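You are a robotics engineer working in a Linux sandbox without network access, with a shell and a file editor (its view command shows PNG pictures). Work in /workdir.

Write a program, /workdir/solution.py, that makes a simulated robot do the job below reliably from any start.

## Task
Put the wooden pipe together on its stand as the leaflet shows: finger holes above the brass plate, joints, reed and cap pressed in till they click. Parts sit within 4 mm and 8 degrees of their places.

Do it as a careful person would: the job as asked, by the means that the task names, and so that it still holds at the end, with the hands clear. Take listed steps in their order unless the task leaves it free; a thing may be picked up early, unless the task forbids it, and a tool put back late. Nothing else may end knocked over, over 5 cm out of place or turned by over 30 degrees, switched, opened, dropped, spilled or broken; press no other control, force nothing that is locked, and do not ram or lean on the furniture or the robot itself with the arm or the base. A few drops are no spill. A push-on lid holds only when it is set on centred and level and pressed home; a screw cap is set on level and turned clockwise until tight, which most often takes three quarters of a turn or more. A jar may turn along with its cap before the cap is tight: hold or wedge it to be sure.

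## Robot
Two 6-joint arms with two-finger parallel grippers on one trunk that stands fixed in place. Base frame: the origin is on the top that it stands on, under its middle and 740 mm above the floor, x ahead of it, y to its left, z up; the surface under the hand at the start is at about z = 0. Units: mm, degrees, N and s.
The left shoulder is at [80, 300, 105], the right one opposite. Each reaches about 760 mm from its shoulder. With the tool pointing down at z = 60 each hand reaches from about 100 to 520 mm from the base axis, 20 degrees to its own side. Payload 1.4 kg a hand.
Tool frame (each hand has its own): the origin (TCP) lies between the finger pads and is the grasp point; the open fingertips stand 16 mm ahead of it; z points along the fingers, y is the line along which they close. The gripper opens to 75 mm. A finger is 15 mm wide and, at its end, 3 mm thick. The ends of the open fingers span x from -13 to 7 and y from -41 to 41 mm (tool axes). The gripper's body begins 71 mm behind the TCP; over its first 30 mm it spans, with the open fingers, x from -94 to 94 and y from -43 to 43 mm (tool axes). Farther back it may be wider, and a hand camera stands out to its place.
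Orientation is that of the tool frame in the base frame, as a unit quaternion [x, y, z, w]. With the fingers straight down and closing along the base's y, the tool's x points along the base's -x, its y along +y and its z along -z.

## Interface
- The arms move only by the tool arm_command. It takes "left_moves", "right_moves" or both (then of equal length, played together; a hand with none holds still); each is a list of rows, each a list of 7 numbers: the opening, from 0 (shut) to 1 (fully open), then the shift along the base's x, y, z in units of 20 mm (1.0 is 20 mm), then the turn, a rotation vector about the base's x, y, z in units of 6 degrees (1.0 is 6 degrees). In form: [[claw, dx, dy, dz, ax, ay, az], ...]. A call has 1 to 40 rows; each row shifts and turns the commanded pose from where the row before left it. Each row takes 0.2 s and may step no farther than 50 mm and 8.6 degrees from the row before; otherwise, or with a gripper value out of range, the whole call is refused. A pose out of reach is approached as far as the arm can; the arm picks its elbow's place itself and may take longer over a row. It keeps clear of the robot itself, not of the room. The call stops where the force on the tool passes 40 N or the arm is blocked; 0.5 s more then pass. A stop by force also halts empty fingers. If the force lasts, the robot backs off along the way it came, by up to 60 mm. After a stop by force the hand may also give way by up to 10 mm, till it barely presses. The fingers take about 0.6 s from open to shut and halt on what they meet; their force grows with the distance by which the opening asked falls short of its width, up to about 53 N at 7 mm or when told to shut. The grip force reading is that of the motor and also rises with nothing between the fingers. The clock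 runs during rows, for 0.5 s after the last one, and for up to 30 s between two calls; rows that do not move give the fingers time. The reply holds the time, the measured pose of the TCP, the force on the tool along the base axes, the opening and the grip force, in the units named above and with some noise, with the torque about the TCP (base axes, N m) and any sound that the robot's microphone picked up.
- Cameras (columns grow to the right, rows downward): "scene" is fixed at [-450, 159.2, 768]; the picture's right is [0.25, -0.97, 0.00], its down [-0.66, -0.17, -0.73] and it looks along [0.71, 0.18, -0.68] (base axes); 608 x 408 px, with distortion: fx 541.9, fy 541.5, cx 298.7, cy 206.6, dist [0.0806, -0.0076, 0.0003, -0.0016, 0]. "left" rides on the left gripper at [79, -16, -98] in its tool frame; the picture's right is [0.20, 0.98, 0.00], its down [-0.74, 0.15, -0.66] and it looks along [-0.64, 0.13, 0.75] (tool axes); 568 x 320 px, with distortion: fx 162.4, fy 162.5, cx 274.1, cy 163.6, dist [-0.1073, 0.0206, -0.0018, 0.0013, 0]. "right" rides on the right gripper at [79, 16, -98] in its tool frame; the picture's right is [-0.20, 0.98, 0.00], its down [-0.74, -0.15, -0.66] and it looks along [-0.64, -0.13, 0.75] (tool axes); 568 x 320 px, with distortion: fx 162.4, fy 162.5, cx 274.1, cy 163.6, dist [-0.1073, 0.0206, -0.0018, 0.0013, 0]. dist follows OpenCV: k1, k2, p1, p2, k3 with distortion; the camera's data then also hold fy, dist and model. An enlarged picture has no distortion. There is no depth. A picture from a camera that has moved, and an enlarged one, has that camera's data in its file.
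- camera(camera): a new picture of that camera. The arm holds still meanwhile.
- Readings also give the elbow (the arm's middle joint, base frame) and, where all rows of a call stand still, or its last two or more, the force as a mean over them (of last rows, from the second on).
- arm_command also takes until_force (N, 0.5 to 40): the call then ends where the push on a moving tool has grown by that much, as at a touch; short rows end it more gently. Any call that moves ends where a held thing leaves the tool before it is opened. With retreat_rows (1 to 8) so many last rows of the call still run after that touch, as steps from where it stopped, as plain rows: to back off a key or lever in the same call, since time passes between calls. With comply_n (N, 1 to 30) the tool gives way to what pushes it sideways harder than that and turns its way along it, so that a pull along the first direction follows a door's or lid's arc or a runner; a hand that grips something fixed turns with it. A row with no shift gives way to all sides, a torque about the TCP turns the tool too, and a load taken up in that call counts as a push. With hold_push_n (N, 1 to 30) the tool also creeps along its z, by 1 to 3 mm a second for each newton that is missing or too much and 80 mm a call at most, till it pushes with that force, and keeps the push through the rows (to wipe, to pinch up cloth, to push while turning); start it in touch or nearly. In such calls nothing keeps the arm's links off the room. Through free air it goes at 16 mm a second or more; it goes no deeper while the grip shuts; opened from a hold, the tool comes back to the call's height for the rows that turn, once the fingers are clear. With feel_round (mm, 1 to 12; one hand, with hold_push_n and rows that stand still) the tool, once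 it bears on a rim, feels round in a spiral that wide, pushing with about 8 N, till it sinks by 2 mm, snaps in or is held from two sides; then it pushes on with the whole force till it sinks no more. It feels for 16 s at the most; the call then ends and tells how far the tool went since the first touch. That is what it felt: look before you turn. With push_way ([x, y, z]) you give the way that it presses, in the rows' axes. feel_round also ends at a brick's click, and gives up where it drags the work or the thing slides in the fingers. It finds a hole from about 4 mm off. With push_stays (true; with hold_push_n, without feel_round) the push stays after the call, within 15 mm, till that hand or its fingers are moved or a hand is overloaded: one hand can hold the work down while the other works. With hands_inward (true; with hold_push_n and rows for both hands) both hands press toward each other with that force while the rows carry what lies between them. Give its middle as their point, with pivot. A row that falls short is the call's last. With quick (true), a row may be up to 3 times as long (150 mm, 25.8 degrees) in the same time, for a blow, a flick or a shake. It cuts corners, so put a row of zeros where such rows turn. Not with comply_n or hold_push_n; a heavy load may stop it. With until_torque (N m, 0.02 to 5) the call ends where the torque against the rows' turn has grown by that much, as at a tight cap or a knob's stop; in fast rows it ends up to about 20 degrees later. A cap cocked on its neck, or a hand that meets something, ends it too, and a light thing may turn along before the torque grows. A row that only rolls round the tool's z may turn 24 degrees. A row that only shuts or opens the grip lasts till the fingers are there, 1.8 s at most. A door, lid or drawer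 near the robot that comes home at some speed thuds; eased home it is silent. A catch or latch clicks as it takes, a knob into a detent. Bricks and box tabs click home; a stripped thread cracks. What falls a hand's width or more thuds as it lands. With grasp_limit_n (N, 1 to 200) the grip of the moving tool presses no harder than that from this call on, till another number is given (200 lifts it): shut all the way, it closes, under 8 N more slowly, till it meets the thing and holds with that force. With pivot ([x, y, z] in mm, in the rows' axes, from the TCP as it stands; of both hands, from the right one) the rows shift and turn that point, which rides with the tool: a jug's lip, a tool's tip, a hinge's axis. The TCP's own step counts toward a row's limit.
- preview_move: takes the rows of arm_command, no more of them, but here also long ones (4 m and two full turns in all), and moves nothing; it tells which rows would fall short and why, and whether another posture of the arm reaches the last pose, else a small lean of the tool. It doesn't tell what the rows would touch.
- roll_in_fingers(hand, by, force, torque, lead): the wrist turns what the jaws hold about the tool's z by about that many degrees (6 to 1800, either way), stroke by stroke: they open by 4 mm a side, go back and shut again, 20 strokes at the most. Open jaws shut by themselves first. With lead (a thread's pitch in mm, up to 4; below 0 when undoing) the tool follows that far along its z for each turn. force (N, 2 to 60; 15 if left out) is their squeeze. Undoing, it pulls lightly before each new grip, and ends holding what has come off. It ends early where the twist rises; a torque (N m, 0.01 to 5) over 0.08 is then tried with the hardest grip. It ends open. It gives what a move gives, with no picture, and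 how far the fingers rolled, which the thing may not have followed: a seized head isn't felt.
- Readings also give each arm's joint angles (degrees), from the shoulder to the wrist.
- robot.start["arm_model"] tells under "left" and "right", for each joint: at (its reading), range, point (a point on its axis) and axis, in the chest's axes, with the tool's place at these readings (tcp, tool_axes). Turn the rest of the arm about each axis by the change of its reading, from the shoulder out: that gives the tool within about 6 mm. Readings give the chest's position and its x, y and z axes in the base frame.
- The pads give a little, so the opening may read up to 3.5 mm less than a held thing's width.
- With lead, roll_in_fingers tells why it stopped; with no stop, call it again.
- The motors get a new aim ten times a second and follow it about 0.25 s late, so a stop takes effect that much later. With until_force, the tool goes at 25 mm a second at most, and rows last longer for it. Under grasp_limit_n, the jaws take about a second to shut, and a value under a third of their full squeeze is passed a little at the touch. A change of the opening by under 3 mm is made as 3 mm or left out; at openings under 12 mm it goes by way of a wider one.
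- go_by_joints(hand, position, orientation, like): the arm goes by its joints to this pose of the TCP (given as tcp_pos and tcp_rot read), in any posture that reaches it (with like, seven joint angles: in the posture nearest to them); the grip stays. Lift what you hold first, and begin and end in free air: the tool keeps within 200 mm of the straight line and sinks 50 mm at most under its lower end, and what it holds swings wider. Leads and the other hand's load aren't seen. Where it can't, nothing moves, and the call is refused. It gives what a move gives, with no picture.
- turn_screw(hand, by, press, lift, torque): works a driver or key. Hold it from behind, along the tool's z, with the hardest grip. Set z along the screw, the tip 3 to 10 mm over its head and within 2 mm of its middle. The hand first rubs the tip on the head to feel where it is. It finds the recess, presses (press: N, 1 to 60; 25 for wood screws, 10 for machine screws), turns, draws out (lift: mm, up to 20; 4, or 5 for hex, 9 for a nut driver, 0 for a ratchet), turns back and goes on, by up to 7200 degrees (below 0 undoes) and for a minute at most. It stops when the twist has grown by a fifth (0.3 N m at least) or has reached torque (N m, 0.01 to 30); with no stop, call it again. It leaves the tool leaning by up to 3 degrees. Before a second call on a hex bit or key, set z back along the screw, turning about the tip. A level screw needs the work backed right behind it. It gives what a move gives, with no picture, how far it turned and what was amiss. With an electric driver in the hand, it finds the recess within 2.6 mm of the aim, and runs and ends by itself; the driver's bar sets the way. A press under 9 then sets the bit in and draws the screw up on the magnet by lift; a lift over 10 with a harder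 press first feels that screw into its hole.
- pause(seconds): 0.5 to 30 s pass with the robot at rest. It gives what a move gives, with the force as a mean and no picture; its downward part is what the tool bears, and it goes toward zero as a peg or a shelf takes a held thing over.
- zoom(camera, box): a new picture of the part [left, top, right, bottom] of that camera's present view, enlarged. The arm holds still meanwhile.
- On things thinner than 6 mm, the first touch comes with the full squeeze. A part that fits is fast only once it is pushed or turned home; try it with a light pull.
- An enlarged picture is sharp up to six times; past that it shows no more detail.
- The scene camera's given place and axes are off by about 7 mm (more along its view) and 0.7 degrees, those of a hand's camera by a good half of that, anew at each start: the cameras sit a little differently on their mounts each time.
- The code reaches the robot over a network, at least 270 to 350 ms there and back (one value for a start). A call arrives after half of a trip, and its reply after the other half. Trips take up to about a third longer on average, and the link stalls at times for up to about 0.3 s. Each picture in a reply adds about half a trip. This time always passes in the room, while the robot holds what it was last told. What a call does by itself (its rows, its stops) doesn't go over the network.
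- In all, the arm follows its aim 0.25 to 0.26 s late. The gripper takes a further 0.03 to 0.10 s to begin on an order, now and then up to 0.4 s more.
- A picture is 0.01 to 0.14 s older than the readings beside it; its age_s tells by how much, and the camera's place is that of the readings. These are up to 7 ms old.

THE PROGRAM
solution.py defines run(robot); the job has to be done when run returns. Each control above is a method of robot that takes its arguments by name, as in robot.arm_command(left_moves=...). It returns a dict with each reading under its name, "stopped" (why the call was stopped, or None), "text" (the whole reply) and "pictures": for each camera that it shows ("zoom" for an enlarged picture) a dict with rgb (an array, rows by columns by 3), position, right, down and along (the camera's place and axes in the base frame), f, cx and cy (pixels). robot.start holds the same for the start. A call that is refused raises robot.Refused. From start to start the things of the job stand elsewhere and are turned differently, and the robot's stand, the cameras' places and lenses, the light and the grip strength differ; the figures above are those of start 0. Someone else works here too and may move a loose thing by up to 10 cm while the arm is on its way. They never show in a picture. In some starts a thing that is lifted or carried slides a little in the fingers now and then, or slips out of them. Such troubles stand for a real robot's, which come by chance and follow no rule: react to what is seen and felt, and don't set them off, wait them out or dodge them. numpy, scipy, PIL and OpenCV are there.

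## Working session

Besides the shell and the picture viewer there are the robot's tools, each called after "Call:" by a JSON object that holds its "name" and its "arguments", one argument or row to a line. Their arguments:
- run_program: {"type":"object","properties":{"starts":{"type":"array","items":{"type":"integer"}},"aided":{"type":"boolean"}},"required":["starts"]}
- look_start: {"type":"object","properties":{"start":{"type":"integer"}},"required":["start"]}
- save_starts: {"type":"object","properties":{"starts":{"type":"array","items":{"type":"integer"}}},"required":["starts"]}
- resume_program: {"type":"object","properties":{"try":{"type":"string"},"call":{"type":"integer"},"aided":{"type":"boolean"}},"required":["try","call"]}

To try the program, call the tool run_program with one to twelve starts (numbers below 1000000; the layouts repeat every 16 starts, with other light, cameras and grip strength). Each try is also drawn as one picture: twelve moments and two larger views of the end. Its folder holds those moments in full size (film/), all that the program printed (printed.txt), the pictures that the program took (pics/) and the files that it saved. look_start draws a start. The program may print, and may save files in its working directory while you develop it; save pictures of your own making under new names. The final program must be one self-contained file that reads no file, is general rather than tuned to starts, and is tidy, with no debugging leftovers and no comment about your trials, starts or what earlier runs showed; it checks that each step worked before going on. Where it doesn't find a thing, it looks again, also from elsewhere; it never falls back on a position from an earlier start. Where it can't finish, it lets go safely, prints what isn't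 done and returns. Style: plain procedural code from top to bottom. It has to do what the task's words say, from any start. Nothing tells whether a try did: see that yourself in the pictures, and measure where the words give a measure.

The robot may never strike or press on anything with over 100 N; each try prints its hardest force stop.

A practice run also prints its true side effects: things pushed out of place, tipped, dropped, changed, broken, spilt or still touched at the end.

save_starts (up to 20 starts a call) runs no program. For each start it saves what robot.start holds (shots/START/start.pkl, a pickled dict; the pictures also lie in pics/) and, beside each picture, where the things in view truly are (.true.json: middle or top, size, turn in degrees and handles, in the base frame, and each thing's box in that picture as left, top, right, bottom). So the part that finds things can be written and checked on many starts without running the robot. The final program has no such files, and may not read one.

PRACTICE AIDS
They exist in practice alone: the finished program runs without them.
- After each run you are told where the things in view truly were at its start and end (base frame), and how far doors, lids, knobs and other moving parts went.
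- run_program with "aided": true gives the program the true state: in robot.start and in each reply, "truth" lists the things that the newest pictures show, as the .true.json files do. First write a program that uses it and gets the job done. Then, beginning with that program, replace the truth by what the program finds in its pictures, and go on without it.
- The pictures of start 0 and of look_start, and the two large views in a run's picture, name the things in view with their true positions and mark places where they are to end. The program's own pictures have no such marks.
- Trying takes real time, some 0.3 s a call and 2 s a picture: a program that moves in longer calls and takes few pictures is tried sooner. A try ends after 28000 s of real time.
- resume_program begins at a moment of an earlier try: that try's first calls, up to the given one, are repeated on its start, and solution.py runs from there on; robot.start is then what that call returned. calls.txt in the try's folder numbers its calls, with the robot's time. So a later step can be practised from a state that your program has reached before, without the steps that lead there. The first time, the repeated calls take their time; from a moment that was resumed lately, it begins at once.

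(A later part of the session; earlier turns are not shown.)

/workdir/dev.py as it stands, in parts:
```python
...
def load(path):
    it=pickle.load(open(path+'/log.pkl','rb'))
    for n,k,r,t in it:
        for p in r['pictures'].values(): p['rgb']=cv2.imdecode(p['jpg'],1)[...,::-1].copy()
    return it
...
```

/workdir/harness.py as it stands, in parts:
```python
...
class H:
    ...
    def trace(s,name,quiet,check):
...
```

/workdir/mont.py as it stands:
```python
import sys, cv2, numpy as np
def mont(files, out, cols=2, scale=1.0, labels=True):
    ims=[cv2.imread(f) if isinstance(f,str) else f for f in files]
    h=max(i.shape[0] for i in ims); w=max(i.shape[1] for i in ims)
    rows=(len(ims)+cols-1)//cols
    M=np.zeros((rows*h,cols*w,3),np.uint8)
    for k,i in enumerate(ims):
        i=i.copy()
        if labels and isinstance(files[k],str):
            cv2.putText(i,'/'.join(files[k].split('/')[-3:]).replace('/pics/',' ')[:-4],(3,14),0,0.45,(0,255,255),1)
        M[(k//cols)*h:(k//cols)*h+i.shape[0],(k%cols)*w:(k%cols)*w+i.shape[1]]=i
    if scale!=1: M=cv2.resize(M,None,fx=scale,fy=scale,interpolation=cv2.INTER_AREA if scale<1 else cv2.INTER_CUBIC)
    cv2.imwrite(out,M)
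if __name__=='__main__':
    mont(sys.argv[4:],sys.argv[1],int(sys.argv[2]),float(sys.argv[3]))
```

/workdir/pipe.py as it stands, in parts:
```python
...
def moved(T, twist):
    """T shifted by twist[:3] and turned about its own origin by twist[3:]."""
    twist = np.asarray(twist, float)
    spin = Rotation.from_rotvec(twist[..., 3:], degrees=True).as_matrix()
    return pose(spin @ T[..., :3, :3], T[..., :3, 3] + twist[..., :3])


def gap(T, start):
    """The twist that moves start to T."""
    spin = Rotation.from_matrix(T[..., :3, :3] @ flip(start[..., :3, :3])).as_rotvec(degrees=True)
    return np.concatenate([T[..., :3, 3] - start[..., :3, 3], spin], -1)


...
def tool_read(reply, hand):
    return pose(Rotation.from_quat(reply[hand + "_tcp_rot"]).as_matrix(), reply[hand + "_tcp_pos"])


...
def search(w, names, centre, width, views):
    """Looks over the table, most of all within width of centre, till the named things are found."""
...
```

```bash
cd /workdir && grep -n "fit_part(\|slipped\|TEXT\|facing error\|stroke \|yaws\|forget" runs/015_start14/trace.txt | cut -c1-200 | head -120
```

```text
86:  46  101.4 fit_part(bell)
149: 101  178.3 fit_part(wide ferrule)
200: 145  232.9 fit_part(thick joint)
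287: 208  315.4       yaws [166.2 164.7] stand 93.74
288: 208  315.4     facing error -71.71
290: 208  315.4       stroke -71.71 2.36 az 270 tilt 60.00
320: 235  363.6       yaws [92.7 93.4] stand 93.74
321: 235  363.6     facing error 0.73
341: 253  388.9     TEXT heard: snap
371: 270  414.1       yaws [94.2 93.4] stand 93.76
372: 270  414.1     facing error -0.05
376: 270  414.1 fit_part(narrow ferrule)
438: 336  509.5 fit_part(slim joint)
441: 336  509.5       stroke -34.52 1.36 az 320 tilt 67.50
473: 362  551.2       yaws [-95.7 -94.9] stand 93.81
540: 416  621.6       yaws [59.4 59.3] [59.3 58.9] stand 93.83
541: 416  621.6     facing error 0.22
558: 431  646.8     TEXT heard: snap
588: 448  672.4       yaws [59.7 58.7] stand 93.84
589: 448  672.4     facing error 34.63
591: 448  672.4       stroke 34.63 1.23 az 320 tilt 60.00
620: 475  712.5       yaws [91.1 91.3] stand 93.84
621: 475  712.5     facing error 2.61
623: 475  712.5       stroke 2.61 0.50 az 310 tilt 60.00
645: 500  757.4       yaws [] stand 93.85
646: 500  757.4     facing error -0.06
650: 500  757.4 fit_part(reed)
653: 500  757.4       stroke -24.83 1.05 az 310 tilt 75.00
730: 581  888.9         TEXT heard: thud
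749: 615  896.6       forget(reed)
771: 660  896.6         forget(rack)
```

```bash
cd /workdir && grep -n "fit_part(\|slipped\|TEXT\|facing error\|stroke \|yaws\|forget" runs/015_start1/trace.txt | cut -c1-200 | head -80
```

```text
156: 106  238.2 fit_part(bell)
219: 164  314.5 fit_part(wide ferrule)
269: 211  376.5 fit_part(thick joint)
289: 227  402.2       TEXT stopped in row 7 (left hand): the held thing left the tool; the commanded pose is now the measured one
290: 227  402.2       forget(thick joint)
365: 281  477.7       yaws [-100.9 -100.9] stand 90.44
366: 281  477.7     facing error -168.66
368: 281  477.7       stroke -120.00 1.91 az 200 tilt 67.50
405: 313  537.1       yaws [139.2 136.1 139.7] stand 90.46
406: 313  537.1     facing error -48.76
408: 313  537.1       stroke -48.76 2.14 az 280 tilt 82.50
438: 337  574.5       yaws [90.8 90.1] stand 90.43
439: 337  574.5     facing error 0.02
457: 353  599.4     TEXT heard: snap
487: 370  625.6       yaws [91.4 91.1] stand 90.44
488: 370  625.6     facing error -0.81
492: 370  625.6 fit_part(narrow ferrule)
575: 443  726.1 fit_part(slim joint)
578: 443  726.1       stroke -33.00 1.67 az 320 tilt 90.00
609: 469  766.7       yaws [-146.6 -146.0] stand 90.43
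612: 469  766.7       stroke 70.00 2.19 az 50 tilt 30.00
642: 529  795.1       forget(slim joint)
664: 574  795.1         forget(rack)
```

```bash
cd /workdir && sed -n 650,800p runs/015_start14/trace.txt | cut -c1-200
```

```text
 500  757.4 fit_part(reed)
 500  757.4   turn_aside(60,120)
 500  757.4     stroke(thick joint,-24.83)
 500  757.4       stroke -24.83 1.05 az 310 tilt 75.00
 500  757.4       take(thick joint,T[-3.4  4.1 81.4])
 504  770.0         travel([ 31.1 -71.6 156.2  18.6 -10.9  -1.2]) -> True
 505  770.0         recheck thick joint hand 1.34 1.22 130 surprise 1.92 [-0.1  0.1 -0.3 -0.1 -0.0  0.0]
 506  770.0         recheck thick joint scene 1.34 1.23 113 surprise 0.20 [ 0.0  0.0  0.0  0.0 -0.0  0.0]
 513  780.0         gripped 27.00 [-0.6 -0.2  0.0  0.0 -0.2  0.0]
 513  780.0        -> True
 515  784.0       turned [-0.6 -0.3  0.0  0.3 -0.1  0.1] F [0.4 0.9 0.0]
 517  787.8      -> True
 517  787.8   fetch(reed)
 517  787.8     locate(reed)
 517  787.8       inspect(reed)
 519  796.8           travel([-45.9 -26.7 138.4  12.0  13.7  68.7]) -> True
 519  796.8         go_look([ 294.8 -537.7   32.5],152.29,fn) -> True
 520  796.8         recheck reed hand 1.52 1.52 156 surprise 1.23 [-0.2  0.0  0.0 -0.1 -0.0 -0.0]
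 522  802.2           travel([-46.6  10.3 103.7  41.0  16.1 -21.3]) -> True
 522  802.2         go_look([ 294.5 -537.6   32.6],152.29,fn) -> True
 523  802.2         recheck reed hand 1.56 1.59 128 surprise 0.57 [-0.0 -0.0  0.0 -0.0  0.0 -0.1]
 523  802.2         twins reed 4.27 4.25 2.70 2.84 2.85 3.44
 523  802.2        -> True
 523  802.2      -> True
 523  802.2     plan reed -3.55 pick -1.18 put -2.38 spin 340 az 340 tilt 52.50 roll 0 h 21 feasible 75 35
 523  802.2     bring(reed,<ns>)
 523  802.2       take(reed,T[-8.7  3.2 29.4])
 526  809.6         travel([-23.2 -16.7 141.8  17.6  43.7  45.4]) -> True
 527  809.6         recheck reed hand 1.57 1.58 183 surprise 4.95 [ 0.2  0.0 -0.0  0.0 -0.0 -0.0]
 528  809.6         recheck reed scene 1.47 1.47 86 surprise 0.20 [-0.0 -0.0  0.0 -0.0  0.0 -0.0]
 534  818.9         gripped 8.10 [ 0.4 -0.2  0.7  0.1 -0.1 -0.3]
 534  818.9        -> True
 536  821.1       recheck reed hand 1.27 1.27 136 surprise 0.63 [ 0.3 -0.8  0.9 -0.9 -0.1  0.2]
 538  828.4       travel([ 34.1 -24.4  88.9  62.8 -10.3  -6.7]) -> True
 539  828.4       recheck reed hand 1.34 1.39 137 surprise 1.95 [ 0.1  0.0  0.0 -0.3 -0.3 -0.1]
 540  828.4       recheck reed scene 1.58 1.59 27 surprise 2.06 [-0.1 -0.2  0.0  0.1 -0.2 -0.0]
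 540  828.4       insert(reed,69.16)
 540  828.4         line_up(reed,69.16,113.00)
 541  828.4           recheck reed hand 1.24 1.24 64 surprise 0.06 [ 0.0  0.0  0.0  0.0 -0.0  0.0]
 541  828.4           recheck slim joint hand 1.22 1.27 118 surprise 4.01 [-0.2 -0.1  0.2 -0.3  0.1 -0.0]
 542  828.4           recheck reed scene 1.65 1.57 28 surprise 1.64 [-0.1 -0.1  0.0  0.1 -0.1 -0.0]
 542  828.4           recheck slim joint scene 1.38 1.38 169 surprise 1.72 [-0.1  0.0 -0.0 -0.0  0.1  0.0]
 542  828.4           miss [  1.1   1.6 -14.5  -0.1   0.8   0.3]
 546  834.7           recheck reed hand 1.20 1.20 104 surprise 0.64 [-0.0 -0.0 -0.0 -0.2  0.0  0.0]
 546  834.7           recheck slim joint hand 1.16 1.22 115 surprise 3.47 [-0.1 -0.1  0.1  0.1  0.2  0.0]
 547  834.7           recheck reed scene 1.38 1.53 30 surprise 1.89 [ 0.0  0.1  0.0  0.1 -0.1 -0.0]
 547  834.7           recheck slim joint scene 1.33 1.34 165 surprise 1.41 [-0.1  0.0 -0.0 -0.0  0.1  0.0]
 547  834.7           miss [ 0.2 -0.2  0.2  0.1  0.1 -0.1]
 549  838.2          -> True
 553  842.9         lower [ 1.0  0.2 11.7  0.3  0.2 -0.1] F [-0.3 -0.2 -1.4]
 554  844.1         lower [0.7 0.0 8.4 0.2 0.4 0.0] F [0.8 0.5 0.5]
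 555  845.4         lower [ 0.6 -0.4  4.7  0.3  0.3  0.1] F [-0.2  0.7  0.3]
 556  846.7         lower [1.9 0.1 1.8 0.4 0.1 0.1] F [0.2 1.1 1.9]
 557  847.9         lower [ 2.1  0.9  1.7  0.7 -0.2  0.1] F [1.3 0.3 2.1]
 558  849.4         bear 2.50 [-0.8 -1.5 -0.7 -0.2 -0.1  0.0] F [-0.2  0.2  3.8] w 8.10 True
 559  851.0         eased [-1.1 -0.3  0.4  0.1 -0.3  0.1] F [ 2.2 -0.5  1.5]
 559  851.0         inserted reed 96.19 [0.0 0.0]
 559  851.0        -> True
 559  851.0       press_home(reed)
 561  854.0         bear 2.50 [-0.8  0.1 -1.0 -0.1  0.1 -0.2] F [-0.1 -1.5  2.6] w 8.10 True
 562  855.4         bear 5.00 [ 0.3 -0.7 -1.7  0.1 -0.0  0.2] F [-0.5  0.0  7.2] w 8.10 True
 563  856.9         bear 7.50 [-0.2 -0.0 -3.1 -0.2  0.5 -0.1] F [1.1 0.3 8.7] w 8.10 True
 564  858.3         bear 10.00 [-1.0 -2.2 -5.9 -0.3  0.6  0.1] F [-0.5  0.3  8.5] w 8.10 True
 565  859.8         bear 12.50 [-1.1 -0.4 -7.3  0.0  0.2  0.1] F [-0.6 -1.1 14.0] w 8.10 True
 566  861.2         bear 15.00 [-1.3  0.2 -8.9 -0.1  0.3 -0.1] F [-0.9 -1.8 16.3] w 8.10 True
 567  862.6         bear 17.50 [ -1.0  -1.2 -11.8  -0.5   0.6  -0.1] F [ 0.0  0.3 18.9] w 8.10 True
 568  864.0         bear 20.00 [ -0.8   0.0 -14.8  -0.3   0.2  -0.2] F [-1.2 -0.1 22.3] w 8.10 True
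 569  865.5         bear 22.50 [  0.0   0.3 -15.8   0.1  -0.1   0.0] F [-1.6 -0.8 26.6] w 8.10 True
 570  866.9         bear 25.00 [  0.4   1.0 -16.2   0.1  -0.1   0.1] F [-0.7 -1.1 28.8] w 8.10 True
 571  868.3         bear 27.50 [  1.0   1.0 -17.1   0.4  -0.1   0.5] F [-2.2 -0.9 29.6] w 8.10 True
 572  870.2         bear 30.00 [ 8.5  7.2  2.3  3.1 -4.4  0.9] F [-2.0 -0.1  8.3] w 8.10 True
 573  872.7         bear 32.50 [-13.3 -10.5   8.0  -2.9   3.0  -0.0] F [ 1.6 -0.1  2.4] w 8.10 True
 574  873.9         bear 35.00 [-12.7  -9.7   8.7  -2.7   3.3  -0.3] F [0.5 0.1 2.4] w 8.10 True
 575  875.1         bear 37.50 [-7.5 -4.5  7.8 -1.7  2.0 -0.5] F [ 1.3 -1.1  6.6] w 8.10 True
 576  876.2         bear 40.00 [-5.8 -2.3  7.6 -1.2  2.0 -0.1] F [-0.8  0.3  7.3] w 8.10 True
 577  877.2         bear 42.50 [-5.4 -1.9  7.3 -1.1  1.7  0.1] F [-1.2  0.0  7.1] w 8.10 True
 578  878.2         bear 45.00 [-4.5 -2.6  6.2 -1.0  1.6  0.1] F [-1.2  0.2  6.7] w 8.10 True
 579  879.5         bear 47.50 [-4.4 -3.6  4.4 -1.2  1.5  0.3] F [-0.9  0.3  7.4] w 8.10 True
 580  887.5         eased [ 62.5  49.8  64.8  15.1 -19.2   2.3] F [-1.4  0.5  1.8]
 580  887.5       leave_on_pipe(reed)
 581  888.9         TEXT heard: thud
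 582  891.8     locate(reed)
 582  891.8       inspect(reed)
 584  896.6           travel([ 27.6 -11.2  70.5  51.5  -6.6  66.2]) -> True
 584  896.6         go_look([340.0 -70.7 347.7],152.29,fn) -> True
 585  896.6         recheck reed hand FAIL 0 0 None
 588  896.6           travel([ 45.1  -7.2  60.6  60.3   3.3 -56.2]) -> False
 591  896.6           travel([ 38.6   1.1  46.1  82.5 -21.8 -73.7]) -> False
 594  896.6           travel([ 32.9   7.2  37.4  78.1 -25.3 -59.2]) -> False
 597  896.6           travel([ 36.9 -12.9  63.7  67.2 -16.5 -73.5]) -> False
 600  896.6           travel([ 29.0  11.3  32.0  82.4 -33.0 -83.6]) -> False
 600  896.6         go_look([340.0 -70.7 347.7],152.29,fn) -> False
 603  896.6           travel([  9.6  14.4  38.6  76.0 -49.7  36.4]) -> False
 606  896.6           travel([28.3  8.0 36.5 79.9 -9.2 42.4]) -> False
 609  896.6           travel([ 27.4 -11.0  68.9  54.7  -1.8  70.1]) -> False
 612  896.6           travel([ 29.0 -17.0  77.0  50.0   5.7  73.2]) -> False
 615  896.6           travel([ 32.4   1.1  44.5  69.0 -11.3  26.5]) -> False
 615  896.6         go_look([340.0 -70.7 347.7],152.29,fn) -> False
 615  896.6        -> False
 615  896.6       forget(reed)
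 615  896.6       locate(rack)
 615  896.6         inspect(rack)
 618  896.6             travel([-23.1   4.0  95.5  81.8  35.6  51.2]) -> False
 621  896.6             travel([-24.0   9.2  92.9  82.8  25.8  42.7]) -> False
 624  896.6             travel([-14.7  -2.3  95.1  75.6  33.7  61.0]) -> False
 627  896.6             travel([-21.5  -3.2  96.8  81.9  23.7  64.8]) -> False
 630  896.6             travel([-16.9  14.8  88.1  75.4  29.2  27.8]) -> False
 630  896.6           go_look([ 266.6 -487.1   11.9],219.86,fn) -> False
 633  896.6             travel([-63.5   8.4  96.1  67.5   3.2 -11.5]) -> False
 636  896.6             travel([-48.0   3.6 102.4  56.5  14.2 -16.6]) -> False
 639  896.6             travel([-65.8   9.6  92.1  73.3   1.9  -5.8]) -> False
 642  896.6             travel([-63.1   8.7  98.5  66.1  -4.0  -7.9]) -> False
 645  896.6             travel([-57.4  10.8  83.4  78.4   7.1 -21.2]) -> False
 645  896.6           go_look([ 266.6 -487.1   11.9],219.86,fn) -> False
 648  896.6             travel([-28.4 -11.6 112.6  62.4  23.5   2.9]) -> False
 651  896.6             travel([-42.8  -3.6 112.0  61.3  12.6   5.4]) -> False
 654  896.6             travel([-18.2 -11.0 106.1  81.3  45.4  25.9]) -> False
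 657  896.6             travel([-29.6 -14.2 112.0  76.8  38.7  23.4]) -> False
 660  896.6             travel([-47.3   1.5 101.6  70.1  19.4  13.7]) -> False
 660  896.6           go_look([ 266.6 -487.1   11.9],219.86,fn) -> False
 660  896.6          -> False
 660  896.6         forget(rack)
 660  896.6         search({..},[ 266.6 -487.1   -0.1],240,14)
 663  896.6             travel([-48.8  13.6  80.1  73.6   6.9  86.3]) -> False
 666  896.6             travel([-47.8   6.4  83.0  73.4  11.4 102.3]) -> False
 669  896.6             travel([-53.7   8.2  87.5  70.8   9.7 102.9]) -> False
 672  896.6             travel([-45.4  18.2  76.6  75.3  -0.2  54.8]) -> False
 675  896.6             travel([-43.9  21.5  67.2  82.4   7.9  84.7]) -> False
 675  896.6           go_look([ 280.0 -480.0    0.0],280,fn) -> False
 678  896.6             travel([-69.9  11.8  77.3  79.3  -1.6  35.8]) -> False
 681  896.6             travel([-73.9   3.3  96.5  78.4   2.9  50.9]) -> False
 684  896.6             travel([-73.8  -4.1  96.4  62.9  -2.2  58.0]) -> False
 687  896.6             travel([-69.0  12.1  73.3  79.9  -6.9  30.1]) -> False
 690  896.6             travel([-61.6  14.3  75.6  81.9  -1.4  18.9]) -> False
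 690  896.6           go_look([ 200.0 -560.0    0.0],280,fn) -> False
 693  896.6             travel([-17.0  -0.6  97.3  77.9   3.5   5.9]) -> False
 696  896.6             travel([-18.6  -0.6  97.1  78.3   0.5   3.1]) -> False
 699  896.6             travel([-9.6  3.2 93.3 79.6 -2.5 -8.8]) -> False
 702  896.6             travel([ -0.1  -8.3 104.6  72.0  10.4  -4.1]) -> False
 705  896.6             travel([-28.7  -2.4  94.3  80.1  -2.4  30.0]) -> False
 705  896.6           go_look([ 280.0 -360.0    0.0],280,fn) -> False
 708  896.6             travel([-36.6  18.4  80.2  52.8   6.2  78.0]) -> False
 711  896.6             travel([-35.6  19.1  62.6  66.3   3.3  65.6]) -> False
 714  896.6             travel([-28.3  18.0  57.0  82.1  17.6  99.5]) -> False
 717  896.6             travel([-29.7  15.6  73.3  67.6  16.9  99.5]) -> False
 720  896.6             travel([-29.7  40.4  37.2  81.7  11.3  79.2]) -> False
 720  896.6           go_look([ 400.0 -520.0    0.0],280,fn) -> False
 723  896.6             travel([-61.6 -16.4 104.8  69.5   4.5  61.7]) -> False
 726  896.6             travel([-55.5  -2.5  98.4  80.2   3.7  42.0]) -> False
 729  896.6             travel([-47.0  -7.4  93.2  82.3   6.0  54.3]) -> False
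 732  896.6             travel([-60.6  -9.0 104.8  69.8   3.3  52.7]) -> False
```

```bash
cd /workdir && sed -n 606,670p runs/015_start1/trace.txt | cut -c1-200; sed -n 500,535p runs/015_start1/calls.txt | cut -c1-200
```

```text
 469  766.7       recheck slim joint scene 1.36 1.31 177 surprise 0.95 [ 0.0  0.0 -0.0 -0.0 -0.0  0.0]
 469  766.7       holes slim joint 359 1.40 0.46 4
 469  766.7       holes at 0.55 yaw -146.03 stand 90.43
 469  766.7       yaws [-146.6 -146.0] stand 90.43
 469  766.7     plan slim joint -2.61 pick -0.98 put -0.62 spin 50 az 340 tilt 52.50 roll 0 h 74 feasible 689 336
 469  766.7     stroke(slim joint,70.00)
 469  766.7       stroke 70.00 2.19 az 50 tilt 30.00
 469  766.7       take(slim joint,T[-3.4 -4.0 79.1])
 472  774.2         travel([-49.6 -33.2 128.5  65.9  21.7  45.4]) -> True
 473  774.2         recheck slim joint hand 1.30 1.29 199 surprise 1.04 [-0.0 -0.0  0.0  0.0 -0.0  0.0]
 474  774.2         recheck slim joint scene 1.34 1.34 170 surprise 0.89 [ 0.0  0.0 -0.0  0.0 -0.0  0.0]
 477  780.0         gripped 22.00 [ 0.1  0.7 -0.1  0.3  0.1  0.2]
 477  780.0        -> True
 482  790.3       turned [  0.9   2.4   1.5   1.0  -0.7 -47.6] F [-0.3  0.7 -0.7]
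 484  795.1      -> True
 484  795.1     locate(slim joint)
 484  795.1       inspect(slim joint)
 487  795.1           travel([-60.4 -25.9 114.6  70.1   9.2  66.4]) -> False
 490  795.1           travel([-42.0 -18.2 110.3  74.8  26.4  58.1]) -> False
 493  795.1           travel([-58.3 -19.6 104.1  82.5  17.5  68.1]) -> False
 496  795.1           travel([-61.1 -22.7 115.0  82.4  24.4  89.5]) -> False
 499  795.1           travel([-39.9 -22.0 109.8  76.2  19.8  67.8]) -> False
 499  795.1         go_look([140.6 109.3  62.2],184.09,fn) -> False
 502  795.1           travel([-60.6 -27.7 114.1  73.9  -0.2 -34.4]) -> False
 505  795.1           travel([-63.6 -10.4 112.5  65.7  16.1 -12.3]) -> False
 508  795.1           travel([-48.0 -25.4 114.0  79.0  13.8 -23.0]) -> False
 511  795.1           travel([-77.4 -14.0 108.7  68.9   3.2  -5.0]) -> False
 514  795.1           travel([-63.3 -32.5 121.8  60.2  13.1 -10.5]) -> False
 514  795.1         go_look([140.6 109.3  62.2],184.09,fn) -> False
 517  795.1           travel([-63.6 -25.5 120.0  75.1  30.8  35.7]) -> False
 520  795.1           travel([-57.9 -23.5 112.4  81.0  30.1  32.9]) -> False
 523  795.1           travel([-50.9 -21.5 116.2  71.2  36.1  17.4]) -> False
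 526  795.1           travel([-79.5 -28.3 121.9  71.0  13.7  52.4]) -> False
 529  795.1           travel([-55.2 -26.5 110.4  79.2  15.5  14.9]) -> False
 529  795.1         go_look([140.6 109.3  62.2],184.09,fn) -> False
 529  795.1        -> False
 529  795.1       forget(slim joint)
 529  795.1       locate(rack)
 529  795.1         inspect(rack)
 532  795.1             travel([-50.5 -30.8 124.2  74.8  19.9  85.9]) -> False
 535  795.1             travel([-44.1 -18.8 115.9  74.4  16.6  70.8]) -> False
 538  795.1             travel([-46.2 -22.4 111.1  73.3   9.6  63.8]) -> False
 541  795.1             travel([-48.2 -23.6 121.6  65.9  10.4  60.6]) -> False
 544  795.1             travel([-44.4 -39.4 122.4  71.9  19.1  73.4]) -> False
 544  795.1           go_look([143.1 109.6  12.1],219.86,fn) -> False
 547  795.1             travel([-72.0 -13.9 116.1  67.3  17.8   7.8]) -> False
 550  795.1             travel([-66.9 -30.0 117.9  66.0   0.5 -35.3]) -> False
 553  795.1             travel([-51.4 -39.9 128.0  65.3   2.3 -33.9]) -> False
 556  795.1             travel([-59.8 -16.3 116.5  61.5  22.4 -20.3]) -> False
 559  795.1             travel([-67.2 -16.0 111.8  65.7  15.7  -2.8]) -> False
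 559  795.1           go_look([143.1 109.6  12.1],219.86,fn) -> False
 562  795.1             travel([-71.9 -23.5 122.6  77.7  25.9  52.2]) -> False
 565  795.1             travel([-47.9 -25.1 116.6  80.8  29.3  33.3]) -> False
 568  795.1             travel([-58.1 -28.8 121.9  79.3  20.4  42.8]) -> False
 571  795.1             travel([-44.7 -35.5 123.8  72.1  26.5  30.4]) -> False
 574  795.1             travel([-57.1 -38.4 125.4  74.0  26.1  28.6]) -> False
 574  795.1           go_look([143.1 109.6  12.1],219.86,fn) -> False
 574  795.1          -> False
 574  795.1         forget(rack)
 574  795.1         search({..},[143.1 109.7   0.1],240,14)
 577  795.1             travel([-63.5   4.1  92.4  78.2   3.3  83.3]) -> False
 580  795.1             travel([-63.4  -9.6 101.4  80.9   5.6  84.1]) -> False
 583  795.1             travel([-55.7  10.0  90.7  82.3   2.1  70.4]) -> False
 586  795.1             travel([-56.4  -5.6 104.4  78.4   6.6  79.9]) -> False
 589  795.1             travel([-50.8   7.8  95.4  76.2   2.6  68.6]) -> False
500 801.0 s preview_move
501 801.3 s preview_move
502 801.6 s preview_move
503 802.1 s preview_move
504 802.6 s preview_move
505 803.0 s preview_move
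506 803.3 s preview_move
507 803.6 s preview_move
508 804.0 s preview_move
509 804.4 s preview_move
510 804.8 s preview_move
511 805.3 s preview_move
512 805.7 s preview_move
513 806.2 s preview_move
514 806.7 s preview_move
515 807.1 s preview_move
516 807.6 s preview_move
517 808.1 s preview_move
518 808.5 s preview_move
519 809.0 s preview_move
520 809.5 s preview_move
521 809.9 s preview_move
522 810.4 s preview_move
523 810.8 s preview_move
524 811.3 s preview_move
525 811.8 s preview_move
526 812.3 s preview_move
527 812.7 s preview_move
528 813.1 s preview_move
529 813.5 s preview_move
530 813.8 s preview_move
531 814.1 s preview_move
532 814.5 s preview_move
533 814.8 s preview_move
534 815.1 s preview_move
535 815.5 s preview_move
```

```bash
cd /workdir && cat > t_log.py <<'EOF'
"python3 t_log.py RUN lo hi : texts of calls"
import sys,pickle,numpy as np
np.set_printoptions(suppress=True,linewidth=250,precision=2)
it=pickle.load(open('runs/%s/log.pkl'%sys.argv[1],'rb'))
for i in range(int(sys.argv[2]),int(sys.argv[3])+1):
    n,a,r,t=it[i]
    mv=[k for k in a if k.endswith('moves')]
    s=''
    if mv:
        m=np.array(a[mv[0]]); s='%d rows sum %s claw %.2f'%(len(m),m[:,1:].sum(0)*[20,20,20,6,6,6],m[0,0])
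    h=(mv[0][:-6] if mv else 'x')
    print(i,n,s,{k:v for k,v in a.items() if not k.endswith('moves')})
    if n!='zoom':
        lines=[l for l in r['text'].split('\n') if l and not l.startswith(('chest','stops so')) and not (l.startswith(('left','right')) and not l.startswith((h+'_tcp',h+'_joint',h+'_ft',h+'_width')))]
        print('     ',' | '.join(lines)[:int(sys.argv[4]) if len(sys.argv)>4 else 500])
EOF
python3 t_log.py 015_start1 476 487
```

```text
476 arm_command 5 rows sum [ -0.96 -15.89 -29.3    0.3    0.09   0.12] claw 0.52 {}
      t: 778.5 | left_tcp_pos: [146.1, 124.7, 87.5] | left_tcp_rot: [0.737, 0.63, -0.188, 0.154] | left_ft_force: [1.0, 0.7, 2.3] | left_width: 39.5 | left_joint angles: [55.4, -30.2, 0.0, 136.0, 53.3, 70.6, -39.9]
477 arm_command 2 rows sum [ 0.  0.  0.  0. -0.  0.] claw 0.00 {'grasp_limit_n': 60}
      t: 780.0 | left_tcp_pos: [146.1, 125.0, 87.1] | left_tcp_rot: [0.735, 0.633, -0.188, 0.153] | left_ft_force: [-1.6, 0.0, 1.2] | left_width: 22.0 | left_joint angles: [55.3, -30.1, 0.0, 136.0, 53.4, 70.6, -39.7]
478 arm_command 26 rows sum [-3.73  1.1   1.56  1.58 -2.86 70.  ] claw 0.00 {}
      t: 786.0 | left_tcp_pos: [145.3, 126.5, 86.8] | left_tcp_rot: [0.602, 0.762, -0.148, 0.187] | left_ft_force: [0.6, -0.4, 0.9] | left_width: 22.0 | left_joint angles: [60.6, -34.3, 0.0, 138.6, 49.1, 82.5, -14.3]
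479 arm_command 1 rows sum [-1.87 -0.81  1.07  0.88 -1.54  2.53] claw 0.00 {}
      t: 787.0 | left_tcp_pos: [145.2, 126.5, 86.8] | left_tcp_rot: [0.601, 0.763, -0.148, 0.187] | left_ft_force: [0.5, -0.2, 0.9] | left_width: 22.0 | left_joint angles: [60.6, -34.4, 0.0, 138.6, 49.1, 82.6, -14.1]
480 arm_command 1 rows sum [-1.8  -0.81  1.07  0.92 -0.82  0.01] claw 0.00 {}
      t: 788.1 | left_tcp_pos: [143.5, 125.7, 87.6] | left_tcp_rot: [0.603, 0.763, -0.136, 0.191] | left_ft_force: [0.0, 1.1, -1.2] | left_width: 22.0 | left_joint angles: [62.9, -34.4, 0.0, 138.4, 49.2, 85.0, -12.6]
481 arm_command 1 rows sum [-0.61 -0.25  0.51  0.01  0.    0.  ] claw 0.00 {}
      t: 789.1 | left_tcp_pos: [143.5, 125.7, 87.6] | left_tcp_rot: [0.603, 0.763, -0.136, 0.191] | left_ft_force: [1.0, 1.4, -0.3] | left_width: 22.0 | left_joint angles: [62.9, -34.3, 0.0, 138.4, 49.2, 85.0, -12.6]
482 arm_command 1 rows sum [-0.61 -0.25  0.51  0.01  0.    0.  ] claw 0.00 {}
      t: 790.3 | left_tcp_pos: [142.6, 125.6, 88.4] | left_tcp_rot: [0.603, 0.763, -0.135, 0.192] | left_ft_force: [-0.3, 0.7, -0.7] | left_width: 22.0 | left_joint angles: [63.4, -34.4, 0.0, 138.2, 49.4, 85.4, -12.1]
483 arm_command 2 rows sum [ 0.  0.  0.  0. -0.  0.] claw 0.52 {}
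      t: 791.7 | left_tcp_pos: [142.4, 124.6, 88.4] | left_tcp_rot: [0.602, 0.764, -0.134, 0.19] | left_ft_force: [0.2, -0.1, -0.5] | left_width: 39.1 | left_joint angles: [63.7, -34.0, 0.0, 138.0, 49.4, 85.5, -11.7]
484 arm_command 13 rows sum [ -5.6   22.03  38.48   0.7    2.95 -47.83] claw 0.52 {}
      t: 795.1 | left_tcp_pos: [137.2, 147.6, 126.3] | left_tcp_rot: [0.856, 0.464, -0.208, 0.098] | left_ft_force: [-0.8, 0.9, -1.1] | left_width: 39.1 | left_joint angles: [51.5, -27.0, 0.0, 124.4, 75.1, 64.4, -69.9]
485 preview_move 11 rows sum [ 48.85 -29.75  44.01   0.47 -14.57 -50.82] claw 0.52 {}
      
486 preview_move 12 rows sum [ 48.85 -29.75  44.01   0.19 -14.6  -50.83] claw 0.52 {}
      
487 preview_move 13 rows sum [ 48.85 -29.75  44.01   0.01 -14.62 -50.84] claw 0.52 {}
      
```

```bash
cd /workdir && python3 t_log.py 015_start14 568 588 420
```

```text
568 arm_command 3 rows sum [-4.8  -3.71 -7.56 -1.11  1.42 -0.11] claw 0.00 {}
      t: 864.0 | right_tcp_pos: [270.7, -127.0, 280.0] | right_tcp_rot: [-0.346, 0.824, 0.188, 0.408] | right_ft_force: [-1.2, -0.1, 22.3] | right_width: 8.1 | right_joint angles: [33.7, -29.6, 0.0, 103.6, 53.4, 78.9, -6.4]
569 arm_command 3 rows sum [-6.22 -4.22 -7.78 -1.19  1.78  0.14] claw 0.00 {}
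      t: 865.5 | right_tcp_pos: [271.5, -126.8, 279.0] | right_tcp_rot: [-0.347, 0.821, 0.19, 0.411] | right_ft_force: [-1.6, -0.8, 26.6] | right_width: 8.1 | right_joint angles: [33.5, -30.0, 0.0, 104.4, 52.5, 78.6, -6.6]
570 arm_command 3 rows sum [-7.02 -5.31 -5.77 -1.51  2.   -0.09] claw 0.00 {}
      t: 866.9 | right_tcp_pos: [271.9, -126.1, 278.6] | right_tcp_rot: [-0.347, 0.821, 0.191, 0.411] | right_ft_force: [-0.7, -1.1, 28.8] | right_width: 8.1 | right_joint angles: [33.3, -30.0, 0.0, 104.7, 52.2, 78.3, -6.7]
571 arm_command 3 rows sum [-7.33 -5.74 -4.78 -1.59  2.01 -0.08] claw 0.00 {}
      t: 868.3 | right_tcp_pos: [272.5, -126.1, 277.7] | right_tcp_rot: [-0.349, 0.819, 0.194, 0.411] | right_ft_force: [-2.2, -0.9, 29.6] | right_width: 8.1 | right_joint angles: [32.9, -30.0, 0.0, 104.9, 52.0, 77.6, -7.1]
572 arm_command 3 rows sum [-7.32 -6.85 -4.93 -1.95  1.92 -0.42] claw 0.00 {}
      t: 870.2 | right_tcp_pos: [279.7, -120.2, 297.7] | right_tcp_rot: [-0.349, 0.797, 0.202, 0.449] | right_ft_force: [-2.0, -0.1, 8.3] | right_width: 8.1 | right_joint angles: [33.0, -30.5, 0.0, 103.9, 48.5, 77.3, -7.2]
573 arm_command 8 rows sum [-18.78 -15.02  16.    -4.18   5.13  -0.54] claw 0.00 {}
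      t: 872.7 | right_tcp_pos: [258.7, -137.7, 302.2] | right_tcp_rot: [-0.352, 0.837, 0.178, 0.379] | right_ft_force: [1.6, -0.1, 2.4] | right_width: 8.1 | right_joint angles: [33.4, -26.2, 0.0, 93.2, 64.4, 79.0, -7.3]
574 arm_command 2 rows sum [ 5.5   4.21  3.65  0.84 -0.87 -0.27] claw 0.00 {}
      t: 873.9 | right_tcp_pos: [259.3, -136.9, 302.9] | right_tcp_rot: [-0.349, 0.838, 0.179, 0.378] | right_ft_force: [0.5, 0.1, 2.4] | right_width: 8.1 | right_joint angles: [33.4, -26.0, 0.0, 93.0, 64.4, 79.0, -6.9]
575 arm_command 2 rows sum [ 5.05  3.78 -1.44  0.79 -0.9  -0.03] claw 0.00 {}
      t: 875.1 | right_tcp_pos: [264.3, -131.6, 302.3] | right_tcp_rot: [-0.346, 0.833, 0.182, 0.391] | right_ft_force: [1.3, -1.1, 6.6] | right_width: 8.1 | right_joint angles: [33.9, -26.3, 0.0, 94.5, 61.6, 79.4, -6.3]
576 arm_command 1 rows sum [-0.49  0.43 -3.3   0.12  0.37  0.32] claw 0.00 {}
      t: 876.2 | right_tcp_pos: [266.0, -129.4, 302.1] | right_tcp_rot: [-0.347, 0.831, 0.187, 0.392] | right_ft_force: [-0.8, 0.3, 7.3] | right_width: 8.1 | right_joint angles: [33.6, -26.2, 0.0, 94.9, 60.7, 78.6, -6.4]
577 arm_command 1 rows sum [-1.23 -1.4  -2.75 -0.4   0.42  0.16] claw 0.00 {}
      t: 877.2 | right_tcp_pos: [266.4, -129.1, 301.8] | right_tcp_rot: [-0.349, 0.829, 0.188, 0.394] | right_ft_force: [-1.2, 0.0, 7.1] | right_width: 8.1 | right_joint angles: [33.5, -26.4, 0.0, 95.2, 60.4, 78.4, -6.7]
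578 arm_command 1 rows sum [-1.77 -2.05 -2.88 -0.59  0.56 -0.03] claw 0.00 {}
      t: 878.2 | right_tcp_pos: [267.3, -129.8, 300.7] | right_tcp_rot: [-0.349, 0.829, 0.188, 0.395] | right_ft_force: [-1.2, 0.2, 6.7] | right_width: 8.1 | right_joint angles: [33.2, -26.5, 0.0, 95.6, 60.0, 78.1, -6.8]
579 arm_command 2 rows sum [-2.04 -2.34 -3.66 -0.71  0.57 -0.13] claw 0.00 {}
      t: 879.5 | right_tcp_pos: [267.4, -130.8, 298.9] | right_tcp_rot: [-0.351, 0.828, 0.187, 0.395] | right_ft_force: [-0.9, 0.3, 7.4] | right_width: 8.1 | right_joint angles: [32.9, -26.8, 0.0, 96.2, 59.7, 78.0, -7.3]
580 arm_command 36 rows sum [ 80.39  67.07  84.08  21.11 -26.6    2.39] claw 0.00 {}
      t: 887.5 | right_tcp_pos: [331.8, -78.9, 362.4] | right_tcp_rot: [-0.332, 0.703, 0.244, 0.58] | right_ft_force: [-1.4, 0.5, 1.8] | right_width: 8.1 | right_joint angles: [32.9, -26.4, 0.0, 103.3, 25.6, 75.2, -5.7]
581 arm_command 2 rows sum [ 0.  0.  0. -0. -0.  0.] claw 0.34 {}
      t: 888.9 | right_tcp_pos: [332.0, -77.9, 362.4] | right_tcp_rot: [-0.331, 0.702, 0.244, 0.581] | right_ft_force: [-0.4, 0.0, -1.3] | right_width: 25.2 | right_joint angles: [33.0, -26.4, 0.0, 103.3, 25.3, 75.3, -5.6] | heard: thud
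582 arm_command 10 rows sum [ 25.48   8.45  64.83  12.9  -17.6    0.53] claw 0.34 {}
      t: 891.8 | right_tcp_pos: [356.8, -69.3, 430.0] | right_tcp_rot: [-0.298, 0.57, 0.27, 0.717] | right_ft_force: [0.4, 1.5, 0.3] | right_width: 25.2 | right_joint angles: [30.8, -27.0, 0.0, 109.7, -3.1, 72.8, -3.8]
583 preview_move 18 rows sum [ 56.3   39.08  75.8   50.85  51.93 -18.95] claw 0.34 {}
      every row is in reach
584 arm_command 18 rows sum [ 56.3   39.08  75.8   50.85  51.93 -18.95] claw 0.34 {}
      t: 896.6 | right_tcp_pos: [413.6, -30.3, 504.2] | right_tcp_rot: [0.298, 0.701, 0.371, 0.532] | right_ft_force: [-0.6, -1.8, -4.2] | right_width: 25.2 | right_joint angles: [44.4, 9.2, 0.0, 41.3, 50.3, 122.0, 63.7]
585 zoom  {'camera': 'right', 'box': [0.0, 88.3, 265.4, 237.8]}
586 preview_move 27 rows sum [  -8.88   -0.97    1.85 -109.5   -50.53   42.68] claw 0.34 {}
      
587 preview_move 29 rows sum [  -8.88   -0.97    1.85 -109.55  -50.4    42.62] claw 0.34 {}
      
588 preview_move 26 rows sum [  -8.88   -0.97    1.85 -109.65  -50.17   42.49] claw 0.34 {}
      
```

```bash
cd /workdir && python3 - <<'EOF'
import pickle
for run,calls in (('015_start1',(478,479,484,485)),('015_start14',(571,572,573,584,586))):
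    it=pickle.load(open('runs/%s/log.pkl'%run,'rb'))
    for i in calls:
        t=it[i][2]['text']
        print(run,i,[l for l in t.split('\n') if not l.startswith(('left_','right_','chest'))], {k:v for k,v in it[i][2].items() if k in('stopped',)})
EOF
```

```text
015_start1 478 ['t: 786.0', "left joints allow a turn about the tool's z of: [110.0, 0.0]"] {'stopped': None}
015_start1 479 ['t: 787.0', "left joints allow a turn about the tool's z of: [110.0, 0.0]"] {'stopped': None}
015_start1 484 ['t: 795.1', "left joints allow a turn about the tool's z of: [40.0, -210.0]"] {'stopped': None}
015_start1 485 ['left hand would fall short: row 5, 6, 7 (row 5: joint 4 at its end (1 is at the shoulder); short by 2.0 mm and 6.0 degrees; no clear posture reaches the last pose from here; it does with the tool turned by [2.0, -15.0, 0.0] degrees about the base axes)'] {'stopped': None}
015_start14 571 ['t: 868.3', "right joints allow a turn about the tool's z of: [140.0, -120.0]"] {'stopped': None}
015_start14 572 ['t: 870.2', "right joints allow a turn about the tool's z of: [130.0, -120.0]"] {'stopped': None}
015_start14 573 ['t: 872.7', "right joints allow a turn about the tool's z of: [140.0, -120.0]"] {'stopped': None}
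015_start14 584 ['t: 896.6', "right joints allow a turn about the tool's z of: [50.0, -20.0]"] {'stopped': None}
015_start14 586 ['right hand would fall short: row 2, 3, 4 (row 2: the arm is stretched; short by 14.0 mm and 3.0 degrees; another posture of the arm reaches the last pose)'] {'stopped': None}
```

```bash
cd /workdir && cat > t_snap.py <<'EOF'
"forces at the snaps"
import sys,glob,re
for run in sorted([r for a in sys.argv[1:] for r in glob.glob('runs/%s_*'%a)],key=lambda r:int(r.split('start')[1])):
    L=open(run+'/trace.txt').read().split('\n'); part=None; out=[]; last=None; snap=False; plan=''
    for l in L:
        m=re.search(r'fit_part\((.*?)\)',l)
        if m: part=m.group(1)
        if 'heard' in l and 'snap' in l: snap=True
        m=re.search(r'bear ([\d.]+) \[(.*?)\] F \[(.*?)\]',l)
        if m:
            cur=(float(m.group(1)),float(m.group(2).split()[2]),float(m.group(3).split()[2]))
            if snap: out.append('%s SNAP cmd %.0f F %.0f->%.0f'%(part[:5],cur[0],last[2] if last else 0,cur[2])); snap=False; cur=None
            last=cur
        if 'eased' in l:
            if last and last[0]>8: out.append('%s none cmd %.0f F %.0f z %.0f'%(part[:5],last[0],last[2],last[1]))
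            last=None
    print(run[5:],' | '.join(out))
EOF
python3 t_snap.py 013 015
cat > t_leash.py <<'EOF'
from t_util import *
import glob
for run in sorted(glob.glob('runs/015_*'))+sorted(glob.glob('runs/013_*')):
    it=pickle.load(open(run+'/log.pkl','rb')); A=None; out=[]
    for i,(n,a,r,t) in enumerate(it):
        mv=[k for k in a if k.endswith('moves')]
        if n!='arm_command': continue
        h=mv[0][:-6]
        if A is None: A=tool_read(it[0][2],h)
        for row in a[mv[0]]: A=moved(A,np.array(row[1:])*[20,20,20,6,6,6])
        R=tool_read(r,h); g=gap(A,R)
        if r['stopped'] or 'out of reach' in r['text']: A=R
        else: out.append((np.linalg.norm(g[:3]),np.linalg.norm(g[3:]),i))
    o=np.array(out); k=np.argsort(-o[:,0])[:4]; j=np.argsort(-o[:,1])[:3]
    print(run[5:],o[k].tolist().__class__ and ' '.join('%.0f/%.1f@%d'%tuple(x) for x in o[k]),'|',' '.join('%.0f/%.1f@%d'%tuple(x) for x in o[j]))
    if run.endswith('015_start14'): print([('%.1f/%.1f@%d'%tuple(x)) for x in o if 565<x[2]<576])
EOF
python3 t_leash.py
```

```text
013_start0 thick SNAP cmd 12 F 11->15 | slim  SNAP cmd 18 F 17->17 | reed SNAP cmd 12 F 11->14 | cap SNAP cmd 10 F 8->11
013_start1 thick SNAP cmd 15 F 14->14
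015_start1 thick SNAP cmd 15 F 12->13
013_start2 thick SNAP cmd 15 F 14->12 | slim  SNAP cmd 25 F 27->27 | reed SNAP cmd 15 F 12->15
015_start2 thick SNAP cmd 15 F 14->15 | slim  SNAP cmd 22 F 24->22 | reed SNAP cmd 12 F 12->14 | cap SNAP cmd 8 F 6->9
013_start3 thick SNAP cmd 15 F 11->16 | slim  SNAP cmd 12 F 12->12 | reed SNAP cmd 18 F 16->20 | cap SNAP cmd 8 F 8->13
013_start4 thick SNAP cmd 15 F 11->12 | slim  SNAP cmd 10 F 8->10 | reed none cmd 18 F 18 z -14 | reed none cmd 15 F 16 z -10 | reed SNAP cmd 18 F 16->19 | cap SNAP cmd 8 F 6->7
013_start5 thick SNAP cmd 18 F 11->20 | slim  SNAP cmd 22 F 23->27 | reed SNAP cmd 12 F 12->14 | cap SNAP cmd 8 F 7->6
013_start6 thick SNAP cmd 15 F 13->18 | slim  SNAP cmd 15 F 13->17 | reed SNAP cmd 15 F 12->16 | cap SNAP cmd 10 F 9->10
013_start7 thick SNAP cmd 15 F 13->11 | slim  SNAP cmd 18 F 17->20 | reed SNAP cmd 20 F 17->20 | cap SNAP cmd 8 F 4->7
013_start8 
015_start8 thick SNAP cmd 18 F 16->14 | slim  SNAP cmd 22 F 25->23 | reed SNAP cmd 22 F 18->24 | cap SNAP cmd 10 F 8->11
013_start9 thick SNAP cmd 18 F 15->12 | slim  SNAP cmd 15 F 15->16 | reed SNAP cmd 10 F 6->13
015_start9 thick SNAP cmd 18 F 14->15 | slim  SNAP cmd 25 F 23->26 | reed SNAP cmd 10 F 10->11 | cap SNAP cmd 18 F 18->19
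013_start10 thick SNAP cmd 15 F 12->12 | slim  SNAP cmd 15 F 12->15 | reed none cmd 20 F 20 z -14 | reed SNAP cmd 20 F 20->22 | cap SNAP cmd 10 F 9->12
013_start11 thick SNAP cmd 15 F 12->11 | slim  SNAP cmd 15 F 16->18 | reed none cmd 15 F 16 z -12 | reed SNAP cmd 18 F 15->20 | cap SNAP cmd 10 F 9->13
015_start12 thick SNAP cmd 15 F 9->11 | slim  SNAP cmd 20 F 19->21 | reed none cmd 20 F 21 z -14 | reed SNAP cmd 20 F 20->20
015_start13 thick SNAP cmd 20 F 14->20
015_start14 thick SNAP cmd 20 F 14->16 | slim  SNAP cmd 12 F 12->16 | reed none cmd 48 F 7 z 4
015_start15 thick SNAP cmd 18 F 17->13 | slim  SNAP cmd 15 F 14->17 | reed SNAP cmd 10 F 9->9 | cap SNAP cmd 10 F 9->10
015_start1 31/6.9@353 27/6.2@352 22/5.0@351 17/3.9@350 | 5/50.4@479 6/50.3@481 6/50.3@480
015_start12 79/18.5@544 71/16.3@543 68/16.7@696 58/14.8@695 | 79/18.5@544 68/16.7@696 71/16.3@543
015_start13 29/7.5@376 27/7.0@375 25/6.4@374 22/5.6@373 | 29/7.5@376 27/7.0@375 25/6.4@374
015_start14 130/32.8@572 129/32.2@579 126/31.3@578 122/30.4@577 | 130/32.8@572 129/32.2@579 126/31.3@578
['52.2/13.1@566', '59.6/14.8@567', '67.9/17.0@568', '78.5/19.7@569', '89.2/22.2@570', '99.2/24.9@571', '130.1/32.8@572', '120.1/29.8@573', '113.7/28.5@574', '114.9/28.9@575']
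015_start15 51/12.1@599 45/11.2@471 38/9.1@598 37/9.5@470 | 51/12.1@599 45/11.2@471 37/9.5@470
015_start2 69/16.8@558 62/14.7@557 52/12.7@556 46/10.9@555 | 69/16.8@558 62/14.7@557 52/12.7@556
015_start8 84/20.6@583 76/18.7@582 71/18.5@658 65/16.1@581 | 84/20.6@583 76/18.7@582 71/18.5@658
015_start9 96/22.5@645 86/20.5@644 78/18.4@842 77/18.2@643 | 96/22.5@645 86/20.5@644 78/18.4@842
013_start0 68/15.4@469 52/12.2@468 47/11.1@370 44/10.2@544 | 68/15.4@469 52/12.2@468 47/11.1@370
013_start1 32/7.6@268 28/6.7@267 22/5.4@266 17/4.0@265 | 32/7.6@268 28/6.7@267 22/5.4@266
013_start10 94/22.3@502 82/19.2@501 71/16.6@500 67/16.1@467 | 94/22.3@502 82/19.2@501 71/16.6@500
013_start11 73/18.2@513 62/15.9@512 60/15.4@463 53/13.5@356 | 73/18.2@513 62/15.9@512 60/15.4@463
013_start2 77/18.9@411 71/17.2@410 61/15.1@409 50/12.8@408 | 77/18.9@411 71/17.2@410 61/15.1@409
013_start3 62/15.2@650 54/13.6@649 46/11.7@648 42/10.1@591 | 62/15.2@650 54/13.6@649 46/11.7@648
013_start4 66/16.4@576 63/17.6@512 62/17.5@658 56/15.3@511 | 63/17.6@512 62/17.5@658 66/16.4@576
013_start5 89/21.4@428 80/19.2@427 70/17.1@426 60/14.4@425 | 89/21.4@428 80/19.2@427 70/17.1@426
013_start6 57/13.2@608 53/11.4@673 51/11.4@538 48/11.2@607 | 57/13.2@608 53/11.4@673 51/11.4@538
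013_start7 72/17.8@532 62/15.4@531 53/13.5@530 47/13.5@460 | 72/17.8@532 62/15.4@531 47/13.5@460
013_start8 6/2.7@8 4/0.6@281 4/0.6@279 4/0.3@287 | 6/2.7@8 2/1.0@228 2/0.8@157
013_start9 55/13.2@497 46/11.3@496 35/8.7@495 32/8.0@675 | 55/13.2@497 46/11.3@496 35/8.7@495
```

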